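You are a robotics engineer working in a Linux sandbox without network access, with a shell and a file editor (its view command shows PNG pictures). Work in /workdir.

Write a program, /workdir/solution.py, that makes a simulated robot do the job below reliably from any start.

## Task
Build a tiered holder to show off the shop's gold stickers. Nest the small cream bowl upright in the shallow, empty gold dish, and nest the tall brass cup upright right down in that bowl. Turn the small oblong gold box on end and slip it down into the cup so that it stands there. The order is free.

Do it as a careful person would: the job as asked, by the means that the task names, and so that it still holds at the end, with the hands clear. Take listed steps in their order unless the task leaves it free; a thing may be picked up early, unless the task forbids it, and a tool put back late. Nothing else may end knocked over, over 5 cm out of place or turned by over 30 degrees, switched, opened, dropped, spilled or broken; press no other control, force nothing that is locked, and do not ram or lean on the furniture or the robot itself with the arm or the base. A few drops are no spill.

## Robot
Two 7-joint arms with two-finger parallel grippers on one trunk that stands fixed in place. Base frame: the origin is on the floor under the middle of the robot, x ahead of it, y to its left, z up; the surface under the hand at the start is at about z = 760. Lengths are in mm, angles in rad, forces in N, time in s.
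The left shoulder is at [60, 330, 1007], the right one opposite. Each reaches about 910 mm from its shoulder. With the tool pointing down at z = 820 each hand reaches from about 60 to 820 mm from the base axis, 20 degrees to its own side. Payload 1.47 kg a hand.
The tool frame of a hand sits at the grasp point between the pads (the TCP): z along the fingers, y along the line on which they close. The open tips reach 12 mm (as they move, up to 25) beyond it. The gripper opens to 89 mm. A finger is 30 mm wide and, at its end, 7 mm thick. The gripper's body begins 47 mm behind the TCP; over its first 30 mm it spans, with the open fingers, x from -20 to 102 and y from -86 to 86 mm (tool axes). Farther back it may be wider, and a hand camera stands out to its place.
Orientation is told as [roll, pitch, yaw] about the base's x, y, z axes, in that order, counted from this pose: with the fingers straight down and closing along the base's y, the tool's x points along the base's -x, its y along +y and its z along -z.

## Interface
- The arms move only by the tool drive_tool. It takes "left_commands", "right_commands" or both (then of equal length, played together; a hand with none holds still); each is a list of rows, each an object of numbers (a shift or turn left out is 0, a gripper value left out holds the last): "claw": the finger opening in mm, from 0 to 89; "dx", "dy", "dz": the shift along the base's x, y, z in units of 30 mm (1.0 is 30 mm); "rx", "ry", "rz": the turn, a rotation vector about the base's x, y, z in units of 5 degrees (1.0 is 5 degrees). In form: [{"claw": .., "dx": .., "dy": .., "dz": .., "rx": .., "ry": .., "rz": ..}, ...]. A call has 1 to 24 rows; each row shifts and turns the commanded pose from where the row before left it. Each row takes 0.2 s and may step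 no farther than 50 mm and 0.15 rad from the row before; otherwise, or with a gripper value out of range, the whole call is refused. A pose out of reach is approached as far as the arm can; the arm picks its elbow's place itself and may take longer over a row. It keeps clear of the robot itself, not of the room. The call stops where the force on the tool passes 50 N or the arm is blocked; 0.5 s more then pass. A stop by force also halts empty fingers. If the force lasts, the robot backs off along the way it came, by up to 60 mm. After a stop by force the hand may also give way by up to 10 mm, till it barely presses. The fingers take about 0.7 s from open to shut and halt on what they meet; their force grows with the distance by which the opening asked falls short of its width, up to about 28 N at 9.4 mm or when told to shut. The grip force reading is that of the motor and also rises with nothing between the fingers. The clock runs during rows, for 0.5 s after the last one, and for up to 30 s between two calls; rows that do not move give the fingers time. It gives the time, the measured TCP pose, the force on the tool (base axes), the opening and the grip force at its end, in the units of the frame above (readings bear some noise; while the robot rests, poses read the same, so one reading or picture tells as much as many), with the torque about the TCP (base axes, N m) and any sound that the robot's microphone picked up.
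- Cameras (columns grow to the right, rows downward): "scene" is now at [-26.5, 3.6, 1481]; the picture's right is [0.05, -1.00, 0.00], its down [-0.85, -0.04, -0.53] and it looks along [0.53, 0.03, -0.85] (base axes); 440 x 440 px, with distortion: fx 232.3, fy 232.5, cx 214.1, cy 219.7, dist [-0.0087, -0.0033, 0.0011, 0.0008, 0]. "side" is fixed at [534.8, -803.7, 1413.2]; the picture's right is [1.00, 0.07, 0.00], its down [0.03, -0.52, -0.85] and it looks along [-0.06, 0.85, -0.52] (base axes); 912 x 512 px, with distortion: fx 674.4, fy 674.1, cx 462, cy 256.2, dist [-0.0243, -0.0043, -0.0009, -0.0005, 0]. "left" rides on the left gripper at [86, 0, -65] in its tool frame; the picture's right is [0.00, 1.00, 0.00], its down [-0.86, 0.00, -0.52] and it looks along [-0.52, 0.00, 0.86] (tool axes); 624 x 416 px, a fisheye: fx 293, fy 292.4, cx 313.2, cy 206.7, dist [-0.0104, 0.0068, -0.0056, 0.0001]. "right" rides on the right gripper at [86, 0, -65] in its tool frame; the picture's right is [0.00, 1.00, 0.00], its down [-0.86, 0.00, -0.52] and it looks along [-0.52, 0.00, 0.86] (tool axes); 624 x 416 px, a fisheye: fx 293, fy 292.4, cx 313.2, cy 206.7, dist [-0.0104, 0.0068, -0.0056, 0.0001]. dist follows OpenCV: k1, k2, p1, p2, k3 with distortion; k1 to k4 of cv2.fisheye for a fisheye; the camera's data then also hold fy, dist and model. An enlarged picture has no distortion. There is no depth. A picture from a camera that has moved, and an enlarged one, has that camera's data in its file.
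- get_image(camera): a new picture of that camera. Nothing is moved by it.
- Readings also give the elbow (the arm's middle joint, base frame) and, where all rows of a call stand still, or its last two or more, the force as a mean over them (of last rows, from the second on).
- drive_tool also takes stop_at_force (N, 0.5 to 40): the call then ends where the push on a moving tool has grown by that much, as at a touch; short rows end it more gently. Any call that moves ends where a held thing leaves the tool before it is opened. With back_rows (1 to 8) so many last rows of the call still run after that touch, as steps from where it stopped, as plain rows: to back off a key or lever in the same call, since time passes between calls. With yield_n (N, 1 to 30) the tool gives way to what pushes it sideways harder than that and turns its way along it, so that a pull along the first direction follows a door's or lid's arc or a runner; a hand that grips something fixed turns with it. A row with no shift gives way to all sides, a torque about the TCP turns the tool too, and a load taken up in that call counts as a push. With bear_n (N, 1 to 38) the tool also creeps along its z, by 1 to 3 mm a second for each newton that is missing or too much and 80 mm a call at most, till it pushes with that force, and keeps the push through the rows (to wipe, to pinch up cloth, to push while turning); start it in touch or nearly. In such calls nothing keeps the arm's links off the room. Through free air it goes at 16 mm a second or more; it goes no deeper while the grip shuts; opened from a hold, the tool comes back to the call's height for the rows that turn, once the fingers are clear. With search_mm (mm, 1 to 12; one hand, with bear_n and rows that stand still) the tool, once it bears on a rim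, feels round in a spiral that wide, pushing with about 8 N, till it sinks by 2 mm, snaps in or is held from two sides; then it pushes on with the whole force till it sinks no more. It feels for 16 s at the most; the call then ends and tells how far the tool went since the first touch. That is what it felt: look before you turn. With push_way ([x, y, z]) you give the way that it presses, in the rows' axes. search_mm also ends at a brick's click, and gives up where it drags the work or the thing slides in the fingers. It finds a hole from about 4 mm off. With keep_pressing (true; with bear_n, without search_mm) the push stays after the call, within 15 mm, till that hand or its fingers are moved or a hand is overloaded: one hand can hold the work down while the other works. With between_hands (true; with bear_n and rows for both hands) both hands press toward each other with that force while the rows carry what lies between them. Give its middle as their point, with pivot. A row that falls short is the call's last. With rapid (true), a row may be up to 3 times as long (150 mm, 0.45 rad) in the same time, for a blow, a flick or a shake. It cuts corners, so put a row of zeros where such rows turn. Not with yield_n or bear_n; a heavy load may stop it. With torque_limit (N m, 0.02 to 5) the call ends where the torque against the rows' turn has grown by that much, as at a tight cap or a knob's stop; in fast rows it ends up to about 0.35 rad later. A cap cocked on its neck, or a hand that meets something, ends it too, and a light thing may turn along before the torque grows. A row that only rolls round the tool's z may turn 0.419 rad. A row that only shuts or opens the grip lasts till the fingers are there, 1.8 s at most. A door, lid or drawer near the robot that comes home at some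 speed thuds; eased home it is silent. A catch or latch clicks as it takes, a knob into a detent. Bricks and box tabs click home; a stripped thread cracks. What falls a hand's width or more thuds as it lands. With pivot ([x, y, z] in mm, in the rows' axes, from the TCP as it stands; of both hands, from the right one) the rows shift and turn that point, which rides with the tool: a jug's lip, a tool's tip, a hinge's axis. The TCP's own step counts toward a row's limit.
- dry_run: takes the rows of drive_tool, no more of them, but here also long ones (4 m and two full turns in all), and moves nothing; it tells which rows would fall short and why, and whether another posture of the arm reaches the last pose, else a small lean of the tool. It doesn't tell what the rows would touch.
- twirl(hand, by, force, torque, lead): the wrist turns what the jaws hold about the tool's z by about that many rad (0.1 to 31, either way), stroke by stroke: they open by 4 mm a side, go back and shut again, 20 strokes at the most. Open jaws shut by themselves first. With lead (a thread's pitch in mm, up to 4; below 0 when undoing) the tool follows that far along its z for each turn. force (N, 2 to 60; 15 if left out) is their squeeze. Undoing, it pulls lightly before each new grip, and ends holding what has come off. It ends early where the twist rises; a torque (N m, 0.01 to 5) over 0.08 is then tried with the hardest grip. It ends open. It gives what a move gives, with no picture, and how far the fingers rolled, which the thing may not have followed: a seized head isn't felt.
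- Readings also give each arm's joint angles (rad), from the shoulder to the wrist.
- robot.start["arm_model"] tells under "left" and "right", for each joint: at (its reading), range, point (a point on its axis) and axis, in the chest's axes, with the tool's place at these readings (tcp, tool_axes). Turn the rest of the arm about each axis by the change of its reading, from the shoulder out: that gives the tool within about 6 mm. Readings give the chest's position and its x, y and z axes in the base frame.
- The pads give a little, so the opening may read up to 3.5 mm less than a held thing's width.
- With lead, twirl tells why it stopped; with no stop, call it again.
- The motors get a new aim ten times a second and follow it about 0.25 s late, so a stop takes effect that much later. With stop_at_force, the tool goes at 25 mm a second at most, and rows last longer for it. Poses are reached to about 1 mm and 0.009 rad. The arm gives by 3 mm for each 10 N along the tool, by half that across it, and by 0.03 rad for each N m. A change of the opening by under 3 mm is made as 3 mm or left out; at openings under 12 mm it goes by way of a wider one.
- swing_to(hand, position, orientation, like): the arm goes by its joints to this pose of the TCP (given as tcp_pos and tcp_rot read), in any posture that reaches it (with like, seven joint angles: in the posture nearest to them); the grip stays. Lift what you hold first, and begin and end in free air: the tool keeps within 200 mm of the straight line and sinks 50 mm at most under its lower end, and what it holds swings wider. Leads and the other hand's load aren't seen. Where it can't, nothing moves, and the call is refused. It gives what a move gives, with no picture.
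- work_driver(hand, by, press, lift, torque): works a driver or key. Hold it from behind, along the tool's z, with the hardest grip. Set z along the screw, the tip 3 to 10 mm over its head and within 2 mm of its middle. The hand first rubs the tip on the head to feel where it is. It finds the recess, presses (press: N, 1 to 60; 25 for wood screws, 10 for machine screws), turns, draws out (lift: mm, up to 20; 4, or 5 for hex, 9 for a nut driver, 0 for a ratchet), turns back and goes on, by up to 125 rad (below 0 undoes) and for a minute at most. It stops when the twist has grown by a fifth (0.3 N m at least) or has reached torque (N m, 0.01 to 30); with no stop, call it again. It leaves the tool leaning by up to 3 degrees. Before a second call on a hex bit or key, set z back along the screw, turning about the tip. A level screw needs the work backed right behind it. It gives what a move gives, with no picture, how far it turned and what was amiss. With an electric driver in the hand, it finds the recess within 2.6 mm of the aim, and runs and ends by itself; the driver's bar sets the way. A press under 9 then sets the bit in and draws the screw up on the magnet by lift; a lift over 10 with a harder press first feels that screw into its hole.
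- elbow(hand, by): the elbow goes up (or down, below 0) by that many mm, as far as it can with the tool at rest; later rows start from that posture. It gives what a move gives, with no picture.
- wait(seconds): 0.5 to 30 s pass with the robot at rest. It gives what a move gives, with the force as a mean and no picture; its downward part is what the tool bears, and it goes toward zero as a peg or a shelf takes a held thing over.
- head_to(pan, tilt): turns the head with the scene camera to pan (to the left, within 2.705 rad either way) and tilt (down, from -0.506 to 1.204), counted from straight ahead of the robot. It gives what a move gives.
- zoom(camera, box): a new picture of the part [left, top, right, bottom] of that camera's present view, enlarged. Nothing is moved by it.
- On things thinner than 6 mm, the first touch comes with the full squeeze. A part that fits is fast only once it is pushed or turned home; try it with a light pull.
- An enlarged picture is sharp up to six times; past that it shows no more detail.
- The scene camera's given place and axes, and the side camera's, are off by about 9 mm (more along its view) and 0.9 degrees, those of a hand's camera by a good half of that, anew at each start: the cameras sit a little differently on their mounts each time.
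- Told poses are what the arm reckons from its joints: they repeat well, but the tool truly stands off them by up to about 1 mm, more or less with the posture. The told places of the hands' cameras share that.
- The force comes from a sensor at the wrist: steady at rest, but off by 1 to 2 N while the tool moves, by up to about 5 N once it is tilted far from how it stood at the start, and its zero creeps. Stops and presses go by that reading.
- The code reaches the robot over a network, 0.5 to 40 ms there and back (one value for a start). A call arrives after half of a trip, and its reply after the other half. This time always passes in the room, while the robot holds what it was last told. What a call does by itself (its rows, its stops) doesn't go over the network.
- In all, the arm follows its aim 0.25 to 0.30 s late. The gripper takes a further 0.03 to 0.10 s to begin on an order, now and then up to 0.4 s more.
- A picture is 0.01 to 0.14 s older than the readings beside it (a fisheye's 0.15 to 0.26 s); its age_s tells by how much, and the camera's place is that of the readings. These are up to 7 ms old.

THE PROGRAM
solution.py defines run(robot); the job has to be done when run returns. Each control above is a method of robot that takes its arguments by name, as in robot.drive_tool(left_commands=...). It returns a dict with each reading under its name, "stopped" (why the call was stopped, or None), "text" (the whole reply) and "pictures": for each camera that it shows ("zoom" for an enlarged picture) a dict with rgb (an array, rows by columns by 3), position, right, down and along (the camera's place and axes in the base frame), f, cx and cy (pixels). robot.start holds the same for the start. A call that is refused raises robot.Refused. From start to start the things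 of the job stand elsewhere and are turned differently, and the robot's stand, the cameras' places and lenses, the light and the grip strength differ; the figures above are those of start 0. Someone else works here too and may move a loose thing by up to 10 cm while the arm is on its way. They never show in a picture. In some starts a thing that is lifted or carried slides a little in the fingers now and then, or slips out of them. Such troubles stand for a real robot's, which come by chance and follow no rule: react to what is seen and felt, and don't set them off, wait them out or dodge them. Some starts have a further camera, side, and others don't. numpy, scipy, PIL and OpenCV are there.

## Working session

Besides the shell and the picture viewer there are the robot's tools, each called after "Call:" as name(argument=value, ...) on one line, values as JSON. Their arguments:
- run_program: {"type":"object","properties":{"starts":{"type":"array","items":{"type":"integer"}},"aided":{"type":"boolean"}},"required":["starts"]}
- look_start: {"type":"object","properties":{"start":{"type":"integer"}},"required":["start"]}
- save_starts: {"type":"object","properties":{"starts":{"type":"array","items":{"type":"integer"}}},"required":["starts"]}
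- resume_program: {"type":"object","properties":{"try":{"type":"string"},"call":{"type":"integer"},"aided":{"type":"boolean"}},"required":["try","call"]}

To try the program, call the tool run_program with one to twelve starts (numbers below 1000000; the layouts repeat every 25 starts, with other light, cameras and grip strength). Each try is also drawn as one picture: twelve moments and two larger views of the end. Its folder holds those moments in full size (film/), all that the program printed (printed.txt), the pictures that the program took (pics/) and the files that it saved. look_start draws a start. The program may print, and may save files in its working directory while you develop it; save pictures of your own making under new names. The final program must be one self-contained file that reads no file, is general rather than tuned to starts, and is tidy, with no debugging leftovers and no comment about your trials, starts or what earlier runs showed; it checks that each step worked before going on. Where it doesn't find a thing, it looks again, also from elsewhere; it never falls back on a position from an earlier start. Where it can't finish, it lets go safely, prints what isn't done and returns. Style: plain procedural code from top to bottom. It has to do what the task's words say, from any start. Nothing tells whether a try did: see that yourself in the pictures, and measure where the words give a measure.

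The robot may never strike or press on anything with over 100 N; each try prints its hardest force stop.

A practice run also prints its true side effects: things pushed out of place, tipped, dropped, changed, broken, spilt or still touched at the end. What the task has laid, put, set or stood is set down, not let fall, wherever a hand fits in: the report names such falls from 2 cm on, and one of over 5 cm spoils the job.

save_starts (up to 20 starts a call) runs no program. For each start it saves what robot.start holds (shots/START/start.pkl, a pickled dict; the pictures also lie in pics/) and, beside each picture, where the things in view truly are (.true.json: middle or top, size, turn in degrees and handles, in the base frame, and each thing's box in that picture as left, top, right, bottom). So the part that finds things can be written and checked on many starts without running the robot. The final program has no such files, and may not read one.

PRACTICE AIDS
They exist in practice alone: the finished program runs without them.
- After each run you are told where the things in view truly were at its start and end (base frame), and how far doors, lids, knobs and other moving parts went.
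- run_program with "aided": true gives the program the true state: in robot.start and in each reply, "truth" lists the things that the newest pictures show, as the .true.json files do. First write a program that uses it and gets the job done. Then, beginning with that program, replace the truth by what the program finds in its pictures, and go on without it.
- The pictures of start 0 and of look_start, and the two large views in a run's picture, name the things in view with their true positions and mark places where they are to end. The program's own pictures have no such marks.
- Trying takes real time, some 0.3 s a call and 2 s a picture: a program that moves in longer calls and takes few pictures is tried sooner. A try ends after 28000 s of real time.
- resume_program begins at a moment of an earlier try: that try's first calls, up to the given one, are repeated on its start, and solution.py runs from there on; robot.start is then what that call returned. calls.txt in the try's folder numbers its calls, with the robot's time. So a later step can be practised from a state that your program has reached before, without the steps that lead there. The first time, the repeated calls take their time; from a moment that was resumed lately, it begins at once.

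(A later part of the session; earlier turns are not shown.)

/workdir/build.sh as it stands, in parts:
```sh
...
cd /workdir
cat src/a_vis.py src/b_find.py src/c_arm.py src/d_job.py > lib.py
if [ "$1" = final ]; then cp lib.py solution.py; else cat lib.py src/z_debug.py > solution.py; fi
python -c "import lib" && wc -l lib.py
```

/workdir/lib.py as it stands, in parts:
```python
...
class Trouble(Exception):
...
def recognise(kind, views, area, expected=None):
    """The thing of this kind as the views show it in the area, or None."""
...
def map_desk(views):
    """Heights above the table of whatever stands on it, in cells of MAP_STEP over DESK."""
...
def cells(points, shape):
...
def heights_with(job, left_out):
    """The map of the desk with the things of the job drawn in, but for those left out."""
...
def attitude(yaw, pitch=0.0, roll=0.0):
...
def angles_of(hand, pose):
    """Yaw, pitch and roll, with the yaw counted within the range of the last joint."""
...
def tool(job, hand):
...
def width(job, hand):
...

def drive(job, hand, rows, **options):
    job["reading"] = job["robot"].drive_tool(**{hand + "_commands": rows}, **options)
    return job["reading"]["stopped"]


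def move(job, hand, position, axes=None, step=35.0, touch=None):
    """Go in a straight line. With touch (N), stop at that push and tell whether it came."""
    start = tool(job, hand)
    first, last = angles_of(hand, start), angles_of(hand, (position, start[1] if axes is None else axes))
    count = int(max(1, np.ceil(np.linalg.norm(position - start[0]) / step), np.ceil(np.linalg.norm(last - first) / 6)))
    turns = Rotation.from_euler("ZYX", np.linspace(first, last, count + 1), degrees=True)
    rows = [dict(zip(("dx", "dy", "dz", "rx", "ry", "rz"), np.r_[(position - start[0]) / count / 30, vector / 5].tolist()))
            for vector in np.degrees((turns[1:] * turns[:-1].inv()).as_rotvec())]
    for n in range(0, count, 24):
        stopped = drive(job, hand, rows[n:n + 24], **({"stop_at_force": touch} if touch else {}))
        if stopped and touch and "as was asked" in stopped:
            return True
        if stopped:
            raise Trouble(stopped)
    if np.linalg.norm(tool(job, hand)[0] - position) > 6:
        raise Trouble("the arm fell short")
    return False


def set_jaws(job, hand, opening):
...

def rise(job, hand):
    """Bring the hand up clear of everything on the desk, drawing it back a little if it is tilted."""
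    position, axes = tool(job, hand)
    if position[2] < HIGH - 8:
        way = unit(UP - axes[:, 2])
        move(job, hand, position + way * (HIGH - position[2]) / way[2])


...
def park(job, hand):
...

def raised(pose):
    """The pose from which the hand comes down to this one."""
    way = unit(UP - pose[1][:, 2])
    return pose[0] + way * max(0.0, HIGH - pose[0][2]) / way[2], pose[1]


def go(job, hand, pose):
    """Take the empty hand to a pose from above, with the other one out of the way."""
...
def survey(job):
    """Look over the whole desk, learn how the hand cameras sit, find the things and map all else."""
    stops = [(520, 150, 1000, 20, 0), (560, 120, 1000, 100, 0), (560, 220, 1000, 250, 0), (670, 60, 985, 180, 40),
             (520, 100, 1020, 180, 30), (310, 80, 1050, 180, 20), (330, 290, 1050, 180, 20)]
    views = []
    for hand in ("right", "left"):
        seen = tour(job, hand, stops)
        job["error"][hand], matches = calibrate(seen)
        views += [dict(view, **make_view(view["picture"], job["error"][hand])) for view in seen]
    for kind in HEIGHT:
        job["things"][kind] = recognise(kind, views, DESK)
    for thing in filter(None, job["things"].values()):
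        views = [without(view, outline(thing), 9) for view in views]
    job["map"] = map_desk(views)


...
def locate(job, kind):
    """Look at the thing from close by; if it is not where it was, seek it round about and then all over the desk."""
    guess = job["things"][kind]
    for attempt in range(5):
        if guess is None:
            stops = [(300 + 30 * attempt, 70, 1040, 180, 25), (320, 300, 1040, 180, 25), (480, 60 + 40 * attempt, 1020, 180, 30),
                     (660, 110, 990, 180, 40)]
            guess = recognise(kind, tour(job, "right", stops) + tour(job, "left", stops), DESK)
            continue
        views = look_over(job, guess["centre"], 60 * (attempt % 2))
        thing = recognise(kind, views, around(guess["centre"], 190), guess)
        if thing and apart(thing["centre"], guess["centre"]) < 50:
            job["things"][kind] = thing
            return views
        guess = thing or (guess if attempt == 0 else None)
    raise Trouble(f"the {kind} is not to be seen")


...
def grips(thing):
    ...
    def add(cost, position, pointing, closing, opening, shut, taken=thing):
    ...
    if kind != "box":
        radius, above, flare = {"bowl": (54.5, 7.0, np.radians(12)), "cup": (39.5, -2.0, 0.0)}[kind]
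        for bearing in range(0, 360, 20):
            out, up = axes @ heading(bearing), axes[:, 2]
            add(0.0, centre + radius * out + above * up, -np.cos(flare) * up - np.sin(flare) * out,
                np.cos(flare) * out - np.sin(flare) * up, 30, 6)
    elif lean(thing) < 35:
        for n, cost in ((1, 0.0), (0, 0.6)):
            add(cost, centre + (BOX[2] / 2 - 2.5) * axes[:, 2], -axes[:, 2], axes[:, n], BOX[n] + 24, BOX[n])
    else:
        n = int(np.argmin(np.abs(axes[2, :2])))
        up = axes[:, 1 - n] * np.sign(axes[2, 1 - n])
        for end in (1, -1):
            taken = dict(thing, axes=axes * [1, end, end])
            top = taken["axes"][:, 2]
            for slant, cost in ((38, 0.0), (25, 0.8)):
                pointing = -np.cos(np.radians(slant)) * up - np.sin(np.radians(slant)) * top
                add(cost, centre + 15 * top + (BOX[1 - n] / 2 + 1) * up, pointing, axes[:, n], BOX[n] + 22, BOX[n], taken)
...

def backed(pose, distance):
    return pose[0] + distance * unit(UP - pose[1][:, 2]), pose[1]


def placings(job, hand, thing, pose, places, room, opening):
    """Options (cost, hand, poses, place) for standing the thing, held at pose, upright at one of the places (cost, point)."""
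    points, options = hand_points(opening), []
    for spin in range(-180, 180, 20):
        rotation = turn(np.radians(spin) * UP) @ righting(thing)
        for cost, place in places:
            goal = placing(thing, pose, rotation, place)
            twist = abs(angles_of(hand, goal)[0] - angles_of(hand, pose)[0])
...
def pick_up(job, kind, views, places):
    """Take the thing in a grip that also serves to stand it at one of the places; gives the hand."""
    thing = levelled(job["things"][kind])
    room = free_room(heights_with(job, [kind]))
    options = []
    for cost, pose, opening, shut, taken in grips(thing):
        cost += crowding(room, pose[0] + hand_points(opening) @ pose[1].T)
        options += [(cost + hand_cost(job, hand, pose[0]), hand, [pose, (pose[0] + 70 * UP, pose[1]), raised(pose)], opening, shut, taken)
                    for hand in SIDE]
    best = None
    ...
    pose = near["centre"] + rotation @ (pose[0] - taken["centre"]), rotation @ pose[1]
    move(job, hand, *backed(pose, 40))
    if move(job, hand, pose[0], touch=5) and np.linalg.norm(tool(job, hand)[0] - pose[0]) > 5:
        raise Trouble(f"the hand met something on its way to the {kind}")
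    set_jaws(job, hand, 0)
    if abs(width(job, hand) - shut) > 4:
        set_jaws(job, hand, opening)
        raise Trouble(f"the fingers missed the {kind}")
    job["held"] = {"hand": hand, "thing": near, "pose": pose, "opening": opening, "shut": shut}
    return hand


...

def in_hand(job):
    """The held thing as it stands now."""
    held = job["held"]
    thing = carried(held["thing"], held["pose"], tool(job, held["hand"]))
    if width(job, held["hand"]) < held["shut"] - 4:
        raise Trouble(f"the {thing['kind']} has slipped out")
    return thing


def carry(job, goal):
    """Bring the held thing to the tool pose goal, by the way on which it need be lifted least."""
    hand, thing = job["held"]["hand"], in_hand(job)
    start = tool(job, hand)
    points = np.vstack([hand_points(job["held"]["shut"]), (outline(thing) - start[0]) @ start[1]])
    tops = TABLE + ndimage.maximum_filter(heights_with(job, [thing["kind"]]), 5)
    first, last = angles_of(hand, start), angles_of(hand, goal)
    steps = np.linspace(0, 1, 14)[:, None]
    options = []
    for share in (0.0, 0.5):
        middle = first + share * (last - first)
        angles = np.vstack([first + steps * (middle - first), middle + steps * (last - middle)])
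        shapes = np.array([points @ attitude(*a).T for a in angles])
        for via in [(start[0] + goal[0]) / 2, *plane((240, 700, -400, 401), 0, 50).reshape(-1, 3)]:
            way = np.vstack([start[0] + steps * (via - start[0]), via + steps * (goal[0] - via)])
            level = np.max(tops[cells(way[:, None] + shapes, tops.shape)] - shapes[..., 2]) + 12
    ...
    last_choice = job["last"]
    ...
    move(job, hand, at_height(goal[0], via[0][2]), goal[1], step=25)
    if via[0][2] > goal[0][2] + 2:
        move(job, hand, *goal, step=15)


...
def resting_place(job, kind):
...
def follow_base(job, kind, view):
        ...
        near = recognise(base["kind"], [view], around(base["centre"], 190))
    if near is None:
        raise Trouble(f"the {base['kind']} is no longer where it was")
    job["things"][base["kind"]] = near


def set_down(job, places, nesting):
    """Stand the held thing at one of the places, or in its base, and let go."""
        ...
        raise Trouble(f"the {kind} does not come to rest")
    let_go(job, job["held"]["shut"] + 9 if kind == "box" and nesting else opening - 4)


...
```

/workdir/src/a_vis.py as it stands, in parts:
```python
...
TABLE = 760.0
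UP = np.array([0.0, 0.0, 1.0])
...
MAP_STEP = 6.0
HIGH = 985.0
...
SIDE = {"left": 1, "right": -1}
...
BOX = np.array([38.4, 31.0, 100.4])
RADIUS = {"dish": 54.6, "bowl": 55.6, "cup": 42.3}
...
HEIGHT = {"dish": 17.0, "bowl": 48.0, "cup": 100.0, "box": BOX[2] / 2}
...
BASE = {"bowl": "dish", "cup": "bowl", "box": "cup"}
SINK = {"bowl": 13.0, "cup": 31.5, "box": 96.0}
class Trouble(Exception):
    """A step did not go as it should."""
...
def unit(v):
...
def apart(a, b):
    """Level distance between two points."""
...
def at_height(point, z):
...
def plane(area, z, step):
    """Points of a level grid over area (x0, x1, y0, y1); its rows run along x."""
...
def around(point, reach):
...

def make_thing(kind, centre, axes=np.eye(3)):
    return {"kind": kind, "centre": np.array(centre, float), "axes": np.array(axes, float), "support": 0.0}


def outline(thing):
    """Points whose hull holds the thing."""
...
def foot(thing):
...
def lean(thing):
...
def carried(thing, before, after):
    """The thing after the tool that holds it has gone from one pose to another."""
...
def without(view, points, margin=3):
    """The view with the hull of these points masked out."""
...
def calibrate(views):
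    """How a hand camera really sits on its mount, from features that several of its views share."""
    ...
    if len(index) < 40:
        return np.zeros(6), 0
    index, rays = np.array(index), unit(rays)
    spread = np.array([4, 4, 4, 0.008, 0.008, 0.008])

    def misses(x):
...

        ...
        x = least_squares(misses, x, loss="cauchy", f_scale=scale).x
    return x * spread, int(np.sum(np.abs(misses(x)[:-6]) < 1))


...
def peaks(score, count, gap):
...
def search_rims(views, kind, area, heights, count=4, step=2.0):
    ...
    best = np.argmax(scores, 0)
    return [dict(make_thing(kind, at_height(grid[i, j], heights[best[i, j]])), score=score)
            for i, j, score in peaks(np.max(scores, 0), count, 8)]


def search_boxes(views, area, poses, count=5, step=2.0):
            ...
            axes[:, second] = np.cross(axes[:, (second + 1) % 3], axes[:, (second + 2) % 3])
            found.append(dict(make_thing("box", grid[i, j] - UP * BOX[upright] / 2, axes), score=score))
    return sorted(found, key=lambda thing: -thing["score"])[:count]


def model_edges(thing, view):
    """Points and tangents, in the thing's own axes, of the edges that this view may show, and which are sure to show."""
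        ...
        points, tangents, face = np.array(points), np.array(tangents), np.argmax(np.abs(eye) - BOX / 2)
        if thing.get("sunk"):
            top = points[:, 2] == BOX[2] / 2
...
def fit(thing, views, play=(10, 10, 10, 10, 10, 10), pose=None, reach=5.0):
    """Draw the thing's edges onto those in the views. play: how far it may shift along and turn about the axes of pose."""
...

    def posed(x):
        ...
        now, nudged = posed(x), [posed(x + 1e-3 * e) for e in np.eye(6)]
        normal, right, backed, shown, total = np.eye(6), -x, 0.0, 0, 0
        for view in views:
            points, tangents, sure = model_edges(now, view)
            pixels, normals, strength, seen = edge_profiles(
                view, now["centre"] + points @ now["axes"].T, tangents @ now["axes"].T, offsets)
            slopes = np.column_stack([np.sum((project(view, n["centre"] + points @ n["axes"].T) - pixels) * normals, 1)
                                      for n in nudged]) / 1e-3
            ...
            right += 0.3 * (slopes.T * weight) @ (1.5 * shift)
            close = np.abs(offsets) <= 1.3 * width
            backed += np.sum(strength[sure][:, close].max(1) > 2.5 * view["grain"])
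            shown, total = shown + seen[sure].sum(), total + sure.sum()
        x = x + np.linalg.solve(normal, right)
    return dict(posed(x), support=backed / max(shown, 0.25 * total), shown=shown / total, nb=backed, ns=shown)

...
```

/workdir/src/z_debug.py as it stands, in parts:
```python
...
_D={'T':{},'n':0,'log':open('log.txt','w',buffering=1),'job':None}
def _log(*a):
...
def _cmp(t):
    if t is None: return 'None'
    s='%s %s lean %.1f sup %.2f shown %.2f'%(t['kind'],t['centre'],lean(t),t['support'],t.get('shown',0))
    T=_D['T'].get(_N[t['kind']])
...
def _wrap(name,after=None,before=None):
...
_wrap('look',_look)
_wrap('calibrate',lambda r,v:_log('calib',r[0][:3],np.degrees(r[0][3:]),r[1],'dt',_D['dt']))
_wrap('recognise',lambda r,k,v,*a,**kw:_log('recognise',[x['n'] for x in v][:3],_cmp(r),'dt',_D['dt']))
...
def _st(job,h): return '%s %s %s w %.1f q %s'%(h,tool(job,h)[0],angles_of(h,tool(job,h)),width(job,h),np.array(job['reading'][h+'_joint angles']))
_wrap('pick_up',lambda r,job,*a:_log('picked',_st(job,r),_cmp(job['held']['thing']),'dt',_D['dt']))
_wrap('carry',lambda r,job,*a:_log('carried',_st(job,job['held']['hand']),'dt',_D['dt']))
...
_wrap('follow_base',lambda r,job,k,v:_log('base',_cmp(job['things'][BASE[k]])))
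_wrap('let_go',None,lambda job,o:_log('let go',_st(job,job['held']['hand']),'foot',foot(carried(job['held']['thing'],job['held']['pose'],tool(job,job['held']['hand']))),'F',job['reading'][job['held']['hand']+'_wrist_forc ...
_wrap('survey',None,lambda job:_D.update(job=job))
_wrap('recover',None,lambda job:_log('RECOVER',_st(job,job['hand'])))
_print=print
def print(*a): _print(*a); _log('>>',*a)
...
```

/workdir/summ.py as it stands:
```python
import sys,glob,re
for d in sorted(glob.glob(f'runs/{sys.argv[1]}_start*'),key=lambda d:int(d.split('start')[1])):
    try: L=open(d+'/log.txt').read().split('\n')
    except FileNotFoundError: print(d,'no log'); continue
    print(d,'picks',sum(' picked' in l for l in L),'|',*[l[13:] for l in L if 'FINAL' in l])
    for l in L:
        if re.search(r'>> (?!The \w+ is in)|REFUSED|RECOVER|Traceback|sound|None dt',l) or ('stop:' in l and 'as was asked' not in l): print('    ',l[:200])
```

```bash
cd /workdir && python - <<'E'
s=open('src/a_vis.py').read()
s=s.replace('''def make_thing(kind, centre, axes=np.eye(3)):
    return {"kind": kind, "centre": np.array(centre, float), "axes": np.array(axes, float), "support": 0.0}
''','''def make_thing(kind, centre, axes=np.eye(3), sunk=False):
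    """A thing at a pose; sunk tells that its lower part is hidden in what it stands in."""
    return {"kind": kind, "centre": np.array(centre, float), "axes": np.array(axes, float), "sunk": sunk}
''')
s=s.replace('thing.get("sunk")','thing["sunk"]')
s=s.replace('''make_thing(kind, at_height(grid[i, j], heights[best[i, j]])), score=score)
            for i, j, score in peaks(np.max(scores, 0), count, 8)]''','''XX''')
s=s.replace('''    return [dict(XX''','''    centres = [at_height(grid[i, j], heights[best[i, j]]) for i, j, _ in peaks(np.max(scores, 0), count, 8)]
    return [make_thing(kind, centre, sunk=centre[2] > TABLE + HEIGHT[kind] + 15) for centre in centres]''')
s=s.replace('''            found.append(dict(make_thing("box", grid[i, j] - UP * BOX[upright] / 2, axes), score=score))
    return sorted(found, key=lambda thing: -thing["score"])[:count]''','''            found.append((score, make_thing("box", grid[i, j] - UP * BOX[upright] / 2, axes, z > TABLE + BOX[2] + 15)))
    return [thing for _, thing in sorted(found, key=lambda pair: -pair[0])[:count]]''')
s=s.replace('''        normal, right, backed, shown, total = np.eye(6), -x, 0.0, 0, 0
''','''        normal, right, backing, strengths, total = np.eye(6), -x, 0, [], 0
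''')
s=s.replace('''            close = np.abs(offsets) <= 1.3 * width
            backed += np.sum(strength[sure][:, close].max(1) > 2.5 * view["grain"])
            shown, total = shown + seen[sure].sum(), total + sure.sum()
''','''            strongest = strength[sure & seen][:, np.abs(offsets) <= 1.3 * width].max(1)
            backing, total = backing + np.sum(strongest > 2.5 * view["grain"]), total + sure.sum()
            strengths.extend(strongest)
''')
s=s.replace('''    return dict(posed(x), support=backed / max(shown, 0.25 * total), shown=shown / total, nb=backed, ns=shown)''',
'''    return dict(posed(x), support=backing / max(len(strengths), 0.25 * total, 1), shown=len(strengths) / max(total, 1),
                sharpness=np.median(strengths or [0]))''')
s=s.replace('''            points, tangents, sure = model_edges(now, view)
''','''            points, tangents, sure = model_edges(now, view)
            if len(points) == 0:
                continue
''')
open('src/a_vis.py','w').write(s)

s=open('src/c_arm.py').read()
s=s.replace('''def drive(job, hand, rows, **options):
    job["reading"] = job["robot"].drive_tool(**{hand + "_commands": rows}, **options)
    return job["reading"]["stopped"]


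def move(job, hand, position, axes=None, step=35.0, touch=None):
''','''def drive(job, hand, rows, **options):
    try:
        job["reading"] = job["robot"].drive_tool(**{hand + "_commands": rows}, **options)
    except job["robot"].Refused as refusal:
        raise Trouble(str(refusal)) from None
    return job["reading"]["stopped"]


def move(job, hand, position, axes=None, step=35.0, touch=None, slack=6.0):
''')
s=s.replace('''tool(job, hand)[0] - position) > 6:''','''tool(job, hand)[0] - position) > slack:''')
s=s.replace('''    position, axes = tool(job, hand)
    if position[2] < HIGH - 8:
        way = unit(UP - axes[:, 2])
        move(job, hand, position + way * (HIGH - position[2]) / way[2])
''','''    pose = tool(job, hand)
    if pose[0][2] < HIGH - 8:
        move(job, hand, raised(pose)[0], slack=np.inf)
    pose = tool(job, hand)
    if pose[0][2] < HIGH - 30:
        move(job, hand, at_height(pose[0], HIGH), attitude(angles_of(hand, pose)[0]), slack=50)
''')
r='''def raised(pose):
    """The pose from which the hand comes down to this one."""
    way = unit(UP - pose[1][:, 2])
    return pose[0] + way * max(0.0, HIGH - pose[0][2]) / way[2], pose[1]


'''
s=s.replace(r,'').replace('def rise(job, hand):','''def backed(pose, distance):
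    """The pose drawn back along the way by which the hand comes to it."""
    return pose[0] + distance * unit(UP - pose[1][:, 2]), pose[1]


def raised(pose):
    """The pose from which the hand comes down to this one."""
    return backed(pose, max(0.0, HIGH - pose[0][2]) / unit(UP - pose[1][:, 2])[2])


def rise(job, hand):''')
s=s.replace('job["error"][hand], matches = calibrate(seen)','job["error"][hand] = calibrate(seen)')
s=s.replace('''    job["map"] = map_desk(views)
''','''    job["map"] = map_desk(views)
''')
s=s.replace('''            job["things"][kind] = thing
            return views
''','''            job["things"][kind] = thing
            job["unsure"].discard(kind)
            return views
''')
open('src/c_arm.py','w').write(s)
s=open('src/a_vis.py').read()
s=s.replace('return np.zeros(6), 0\n','return np.zeros(6)\n').replace('return x * spread, int(np.sum(np.abs(misses(x)[:-6]) < 1))','return x * spread')
open('src/a_vis.py','w').write(s)

s=open('src/d_job.py').read()
s=s.replace('''def backed(pose, distance):
    return pose[0] + distance * unit(UP - pose[1][:, 2]), pose[1]


''','')
s=s.replace('''-axes[:, 2], axes[:, n], BOX[n] + 24, BOX[n])''','''-axes[:, 2], axes[:, n],
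                BOX[n] + (10 if thing["sunk"] else 24), BOX[n])''')
s=s.replace('''    job["held"] = {"hand": hand, "thing": near, "pose": pose, "opening": opening, "shut": shut}
    return hand
''','''    job["held"] = {"hand": hand, "thing": dict(near, sunk=False), "pose": pose, "opening": opening, "shut": shut}
    job["nested"].discard(kind)
''').replace("one of the places; gives the hand.","one of the places.")
s=s.replace('''def in_hand(job):
    """The held thing as it stands now."""
    held = job["held"]
    thing = carried(held["thing"], held["pose"], tool(job, held["hand"]))
    if width(job, held["hand"]) < held["shut"] - 4:
        raise Trouble(f"the {thing['kind']} has slipped out")
    return thing
''','''def holding(job):
    return job["held"] is not None and width(job, job["held"]["hand"]) > job["held"]["shut"] - 4


def in_hand(job):
    """The held thing as it stands now."""
    held = job["held"]
    if not holding(job):
        raise Trouble(f"the {held['thing']['kind']} has slipped out")
    return carried(held["thing"], held["pose"], tool(job, held["hand"]))
''')
s=s.replace('''    tops = TABLE + ndimage.maximum_filter(heights_with(job, [thing["kind"]]), 5)
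''','''    # Clear things show only in parts, so whatever adjoins something tall counts as tall.
    adjoining = ndimage.maximum_filter(job["map"], 23) * (job["map"] > 0)
    tops = TABLE + ndimage.maximum_filter(np.maximum(heights_with(job, [thing["kind"]]), adjoining), 5)
''')
s=s.replace('''    if via[0][2] > goal[0][2] + 2:
        move(job, hand, *goal, step=15)
''','''    if via[0][2] > goal[0][2] + 2 and move(job, hand, *goal, step=10, touch=6):
        move(job, hand, at_height(goal[0], via[0][2]), step=15)
        raise Trouble(f"the {thing['kind']} met something on its way down")
''')
s=s.replace('''    if near is None:
        raise Trouble''','''    if near is None:
        job["unsure"].add(base["kind"])
        raise Trouble''')
i=s.index('    let_go(job, job["held"]["shut"] + 9')
s=s[:i]+'''    let_go(job, job["held"]["shut"] + 9 if kind == "box" and nesting else opening - 4, nesting)


def let_go(job, opening, sunk=False):
    held = job["held"]
    hand = held["hand"]
    thing = carried(held["thing"], held["pose"], tool(job, hand))
    job["things"][thing["kind"]], job["held"] = dict(thing, sunk=sunk), None
    set_jaws(job, hand, opening)
    move(job, hand, backed(tool(job, hand), 45)[0], step=12, slack=20)


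def free_places(job, kind):
    """Bare spots of the desk within easy reach, as (cost, point), best a little way from where the thing is to go."""
    room = ndimage.distance_transform_edt(heights_with(job, [kind]) == 0, sampling=MAP_STEP)
    spots = plane((240, 460, -400, 401), TABLE, 30).reshape(-1, 3)
    base = job["things"][BASE[kind]]["centre"]
    costs = [max(0.0, 100 - clear) / 40 + abs(apart(spot, base) - 230) / 200
             for spot, clear in zip(spots, room[cells(spots, room.shape)])]
    return sorted(zip(costs, spots), key=lambda place: place[0])[:24]


def put_aside(job):
    if holding(job):
        set_down(job, free_places(job, job["held"]["thing"]["kind"]), False)


def lower_to_touch(job):
    if holding(job):
        move(job, job["hand"], at_height(tool(job, job["hand"])[0], TABLE + 30), step=5, touch=3)


def withdraw(job):
    if job["held"]:
        let_go(job, job["held"]["opening"])
    rise(job, job["hand"])


def recover(job):
    """After a trouble: set down what is still held, on a bare spot or else where it is, and draw the hand up."""
    for remedy in (put_aside, put_aside, lower_to_touch, withdraw):
        if job["last"]:
            job["failed"].append(job["last"])
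        job["last"] = None
        try:
            remedy(job)
        except Trouble as trouble:
            print("While making safe:", trouble)


# ---------------------------------------------------------------- the job

def inside(job, kind):
    """Whether the thing, as last seen, is over its base."""
    thing, base = job["things"][kind], job["things"][BASE[kind]]
    return thing is not None and base is not None and apart(thing["centre"], base["centre"]) < RADIUS[base["kind"]]


def nested(job, kind):
    """Whether the thing, as last seen, stands upright right down in its base."""
    thing, off = job["things"][kind], foot(job["things"][kind]) - resting_place(job, kind)
    most_lean, most_off = np.add((14, 24) if kind == "box" else (7, 10), min(job["tries"][kind], 4))
    return lean(thing) < most_lean and np.hypot(*off[:2]) < most_off and abs(off[2]) < 7


def examine(job, kind):
    """Look at the thing and, from the top down, at what it should stand in; note what is nested and give the views."""
    views = past = locate(job, kind)
    while kind in BASE and (kind in job["nested"] or inside(job, kind)):
        thing, base = job["things"][kind], BASE[kind]
        past = [without(view, outline(thing)) for view in past]
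        under = make_thing(base, foot(thing) + SINK[kind] * thing["axes"][:, 2], sunk=base in job["nested"])
        under = fit(under, past, (8, 8, 1.5, 1, 1, 1))
        if under["sharpness"] < 0.11 or under["shown"] < 0.06:
            under = recognise(base, past, around(thing["centre"], 190), job["things"][base])
        job["things"][base] = under or job["things"][base]
        job["nested"].discard(kind)
        if not nested(job, kind):
            break
        job["nested"].add(kind)
        kind = base
    return views


def next_thing(job):
    """The lowest thing that is not nested yet or, before that, the uppermost of those that stand in it."""
    kinds = list(BASE)
    while kinds and kinds[0] in job["nested"]:
        kinds.pop(0)
    while len(kinds) > 1 and inside(job, kinds[1]):
        kinds.pop(0)
    return kinds[0] if kinds else None


def advance(job, kind):
    """Bring the thing one step on: into its base if that is ready and it is on end, or else upright onto the desk."""
    if BASE[kind] in job["unsure"]:
        examine(job, BASE[kind])
        return
    views = examine(job, kind)
    if kind != next_thing(job):
        return
    lower = list(BASE)[:list(BASE).index(kind)]
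    nesting = job["nested"].issuperset(lower) and lean(job["things"][kind]) < 35
    places = [(0.0, resting_place(job, kind))] if nesting else free_places(job, kind)
    pick_up(job, kind, views, places)
    set_down(job, places, nesting)
    job["tries"][kind] += nesting


def run(robot):
    job = {"robot": robot, "reading": robot.start, "hand": "right", "error": dict.fromkeys(SIDE, np.zeros(6)),
           "things": {}, "held": None, "last": None, "failed": [], "nested": set(), "unsure": {"dish"},
           "tries": dict.fromkeys(BASE, 0)}
    survey(job)
    for _ in range(30):
        kind = next_thing(job)
        if kind is None:
            break
        try:
            job["last"] = None
            advance(job, kind)
        except Trouble as trouble:
            print(f"While working on the {kind}:", trouble)
            recover(job)
    for hand in SIDE:
        try:
            park(job, hand)
        except Trouble as trouble:
            print(f"The {hand} hand is not parked:", trouble)
    for kind, base in BASE.items():
        print(f"The {kind} {'stands' if kind in job['nested'] else 'does NOT stand'} in the {base}.")
'''
open('src/d_job.py','w').write(s)

s=open('src/z_debug.py').read()
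s=s.replace("""t['support'],t.get('shown',0))""","""t.get('support',0),t.get('shown',0))""")
s=s.replace("""_log('calib',r[0][:3],np.degrees(r[0][3:]),r[1],'dt',_D['dt'])""","""_log('calib',r[:3],np.degrees(r[3:]),'dt',_D['dt'])""")
s=s.replace("""_log('picked',_st(job,r),""","""_log('picked',_st(job,job['hand']),""")
s=s.replace("""lambda job,o:_log('let go'""","""lambda job,*o:_log('let go'""")
s=s.replace("_print=print","""_wrap('examine',lambda r,job,k:_log('examined',k,sorted(job['nested']),*['%s %s s%.2f'%(n,t['centre'],t.get('sharpness',0)) for n,t in job['things'].items() if t]))
_PATH=open('path.txt','w',buffering=1)
_wrap('drive',lambda r,job,h,rows,**k:_PATH.write('%.1f %s F %s %s\\n'%(job['reading']['t'],_st(job,h),job['reading'][h+'_wrist_force'],k or '')))
_print=print""")
open('src/z_debug.py','w').write(s)
s=open('summ.py').read()
s=s.replace("The \\w+ is in","The \\w+ stands in")
open('summ.py','w').write(s)
E
./build.sh; grep -n "XX\|\"score\"" lib.py
```

```text
1088 lib.py
```

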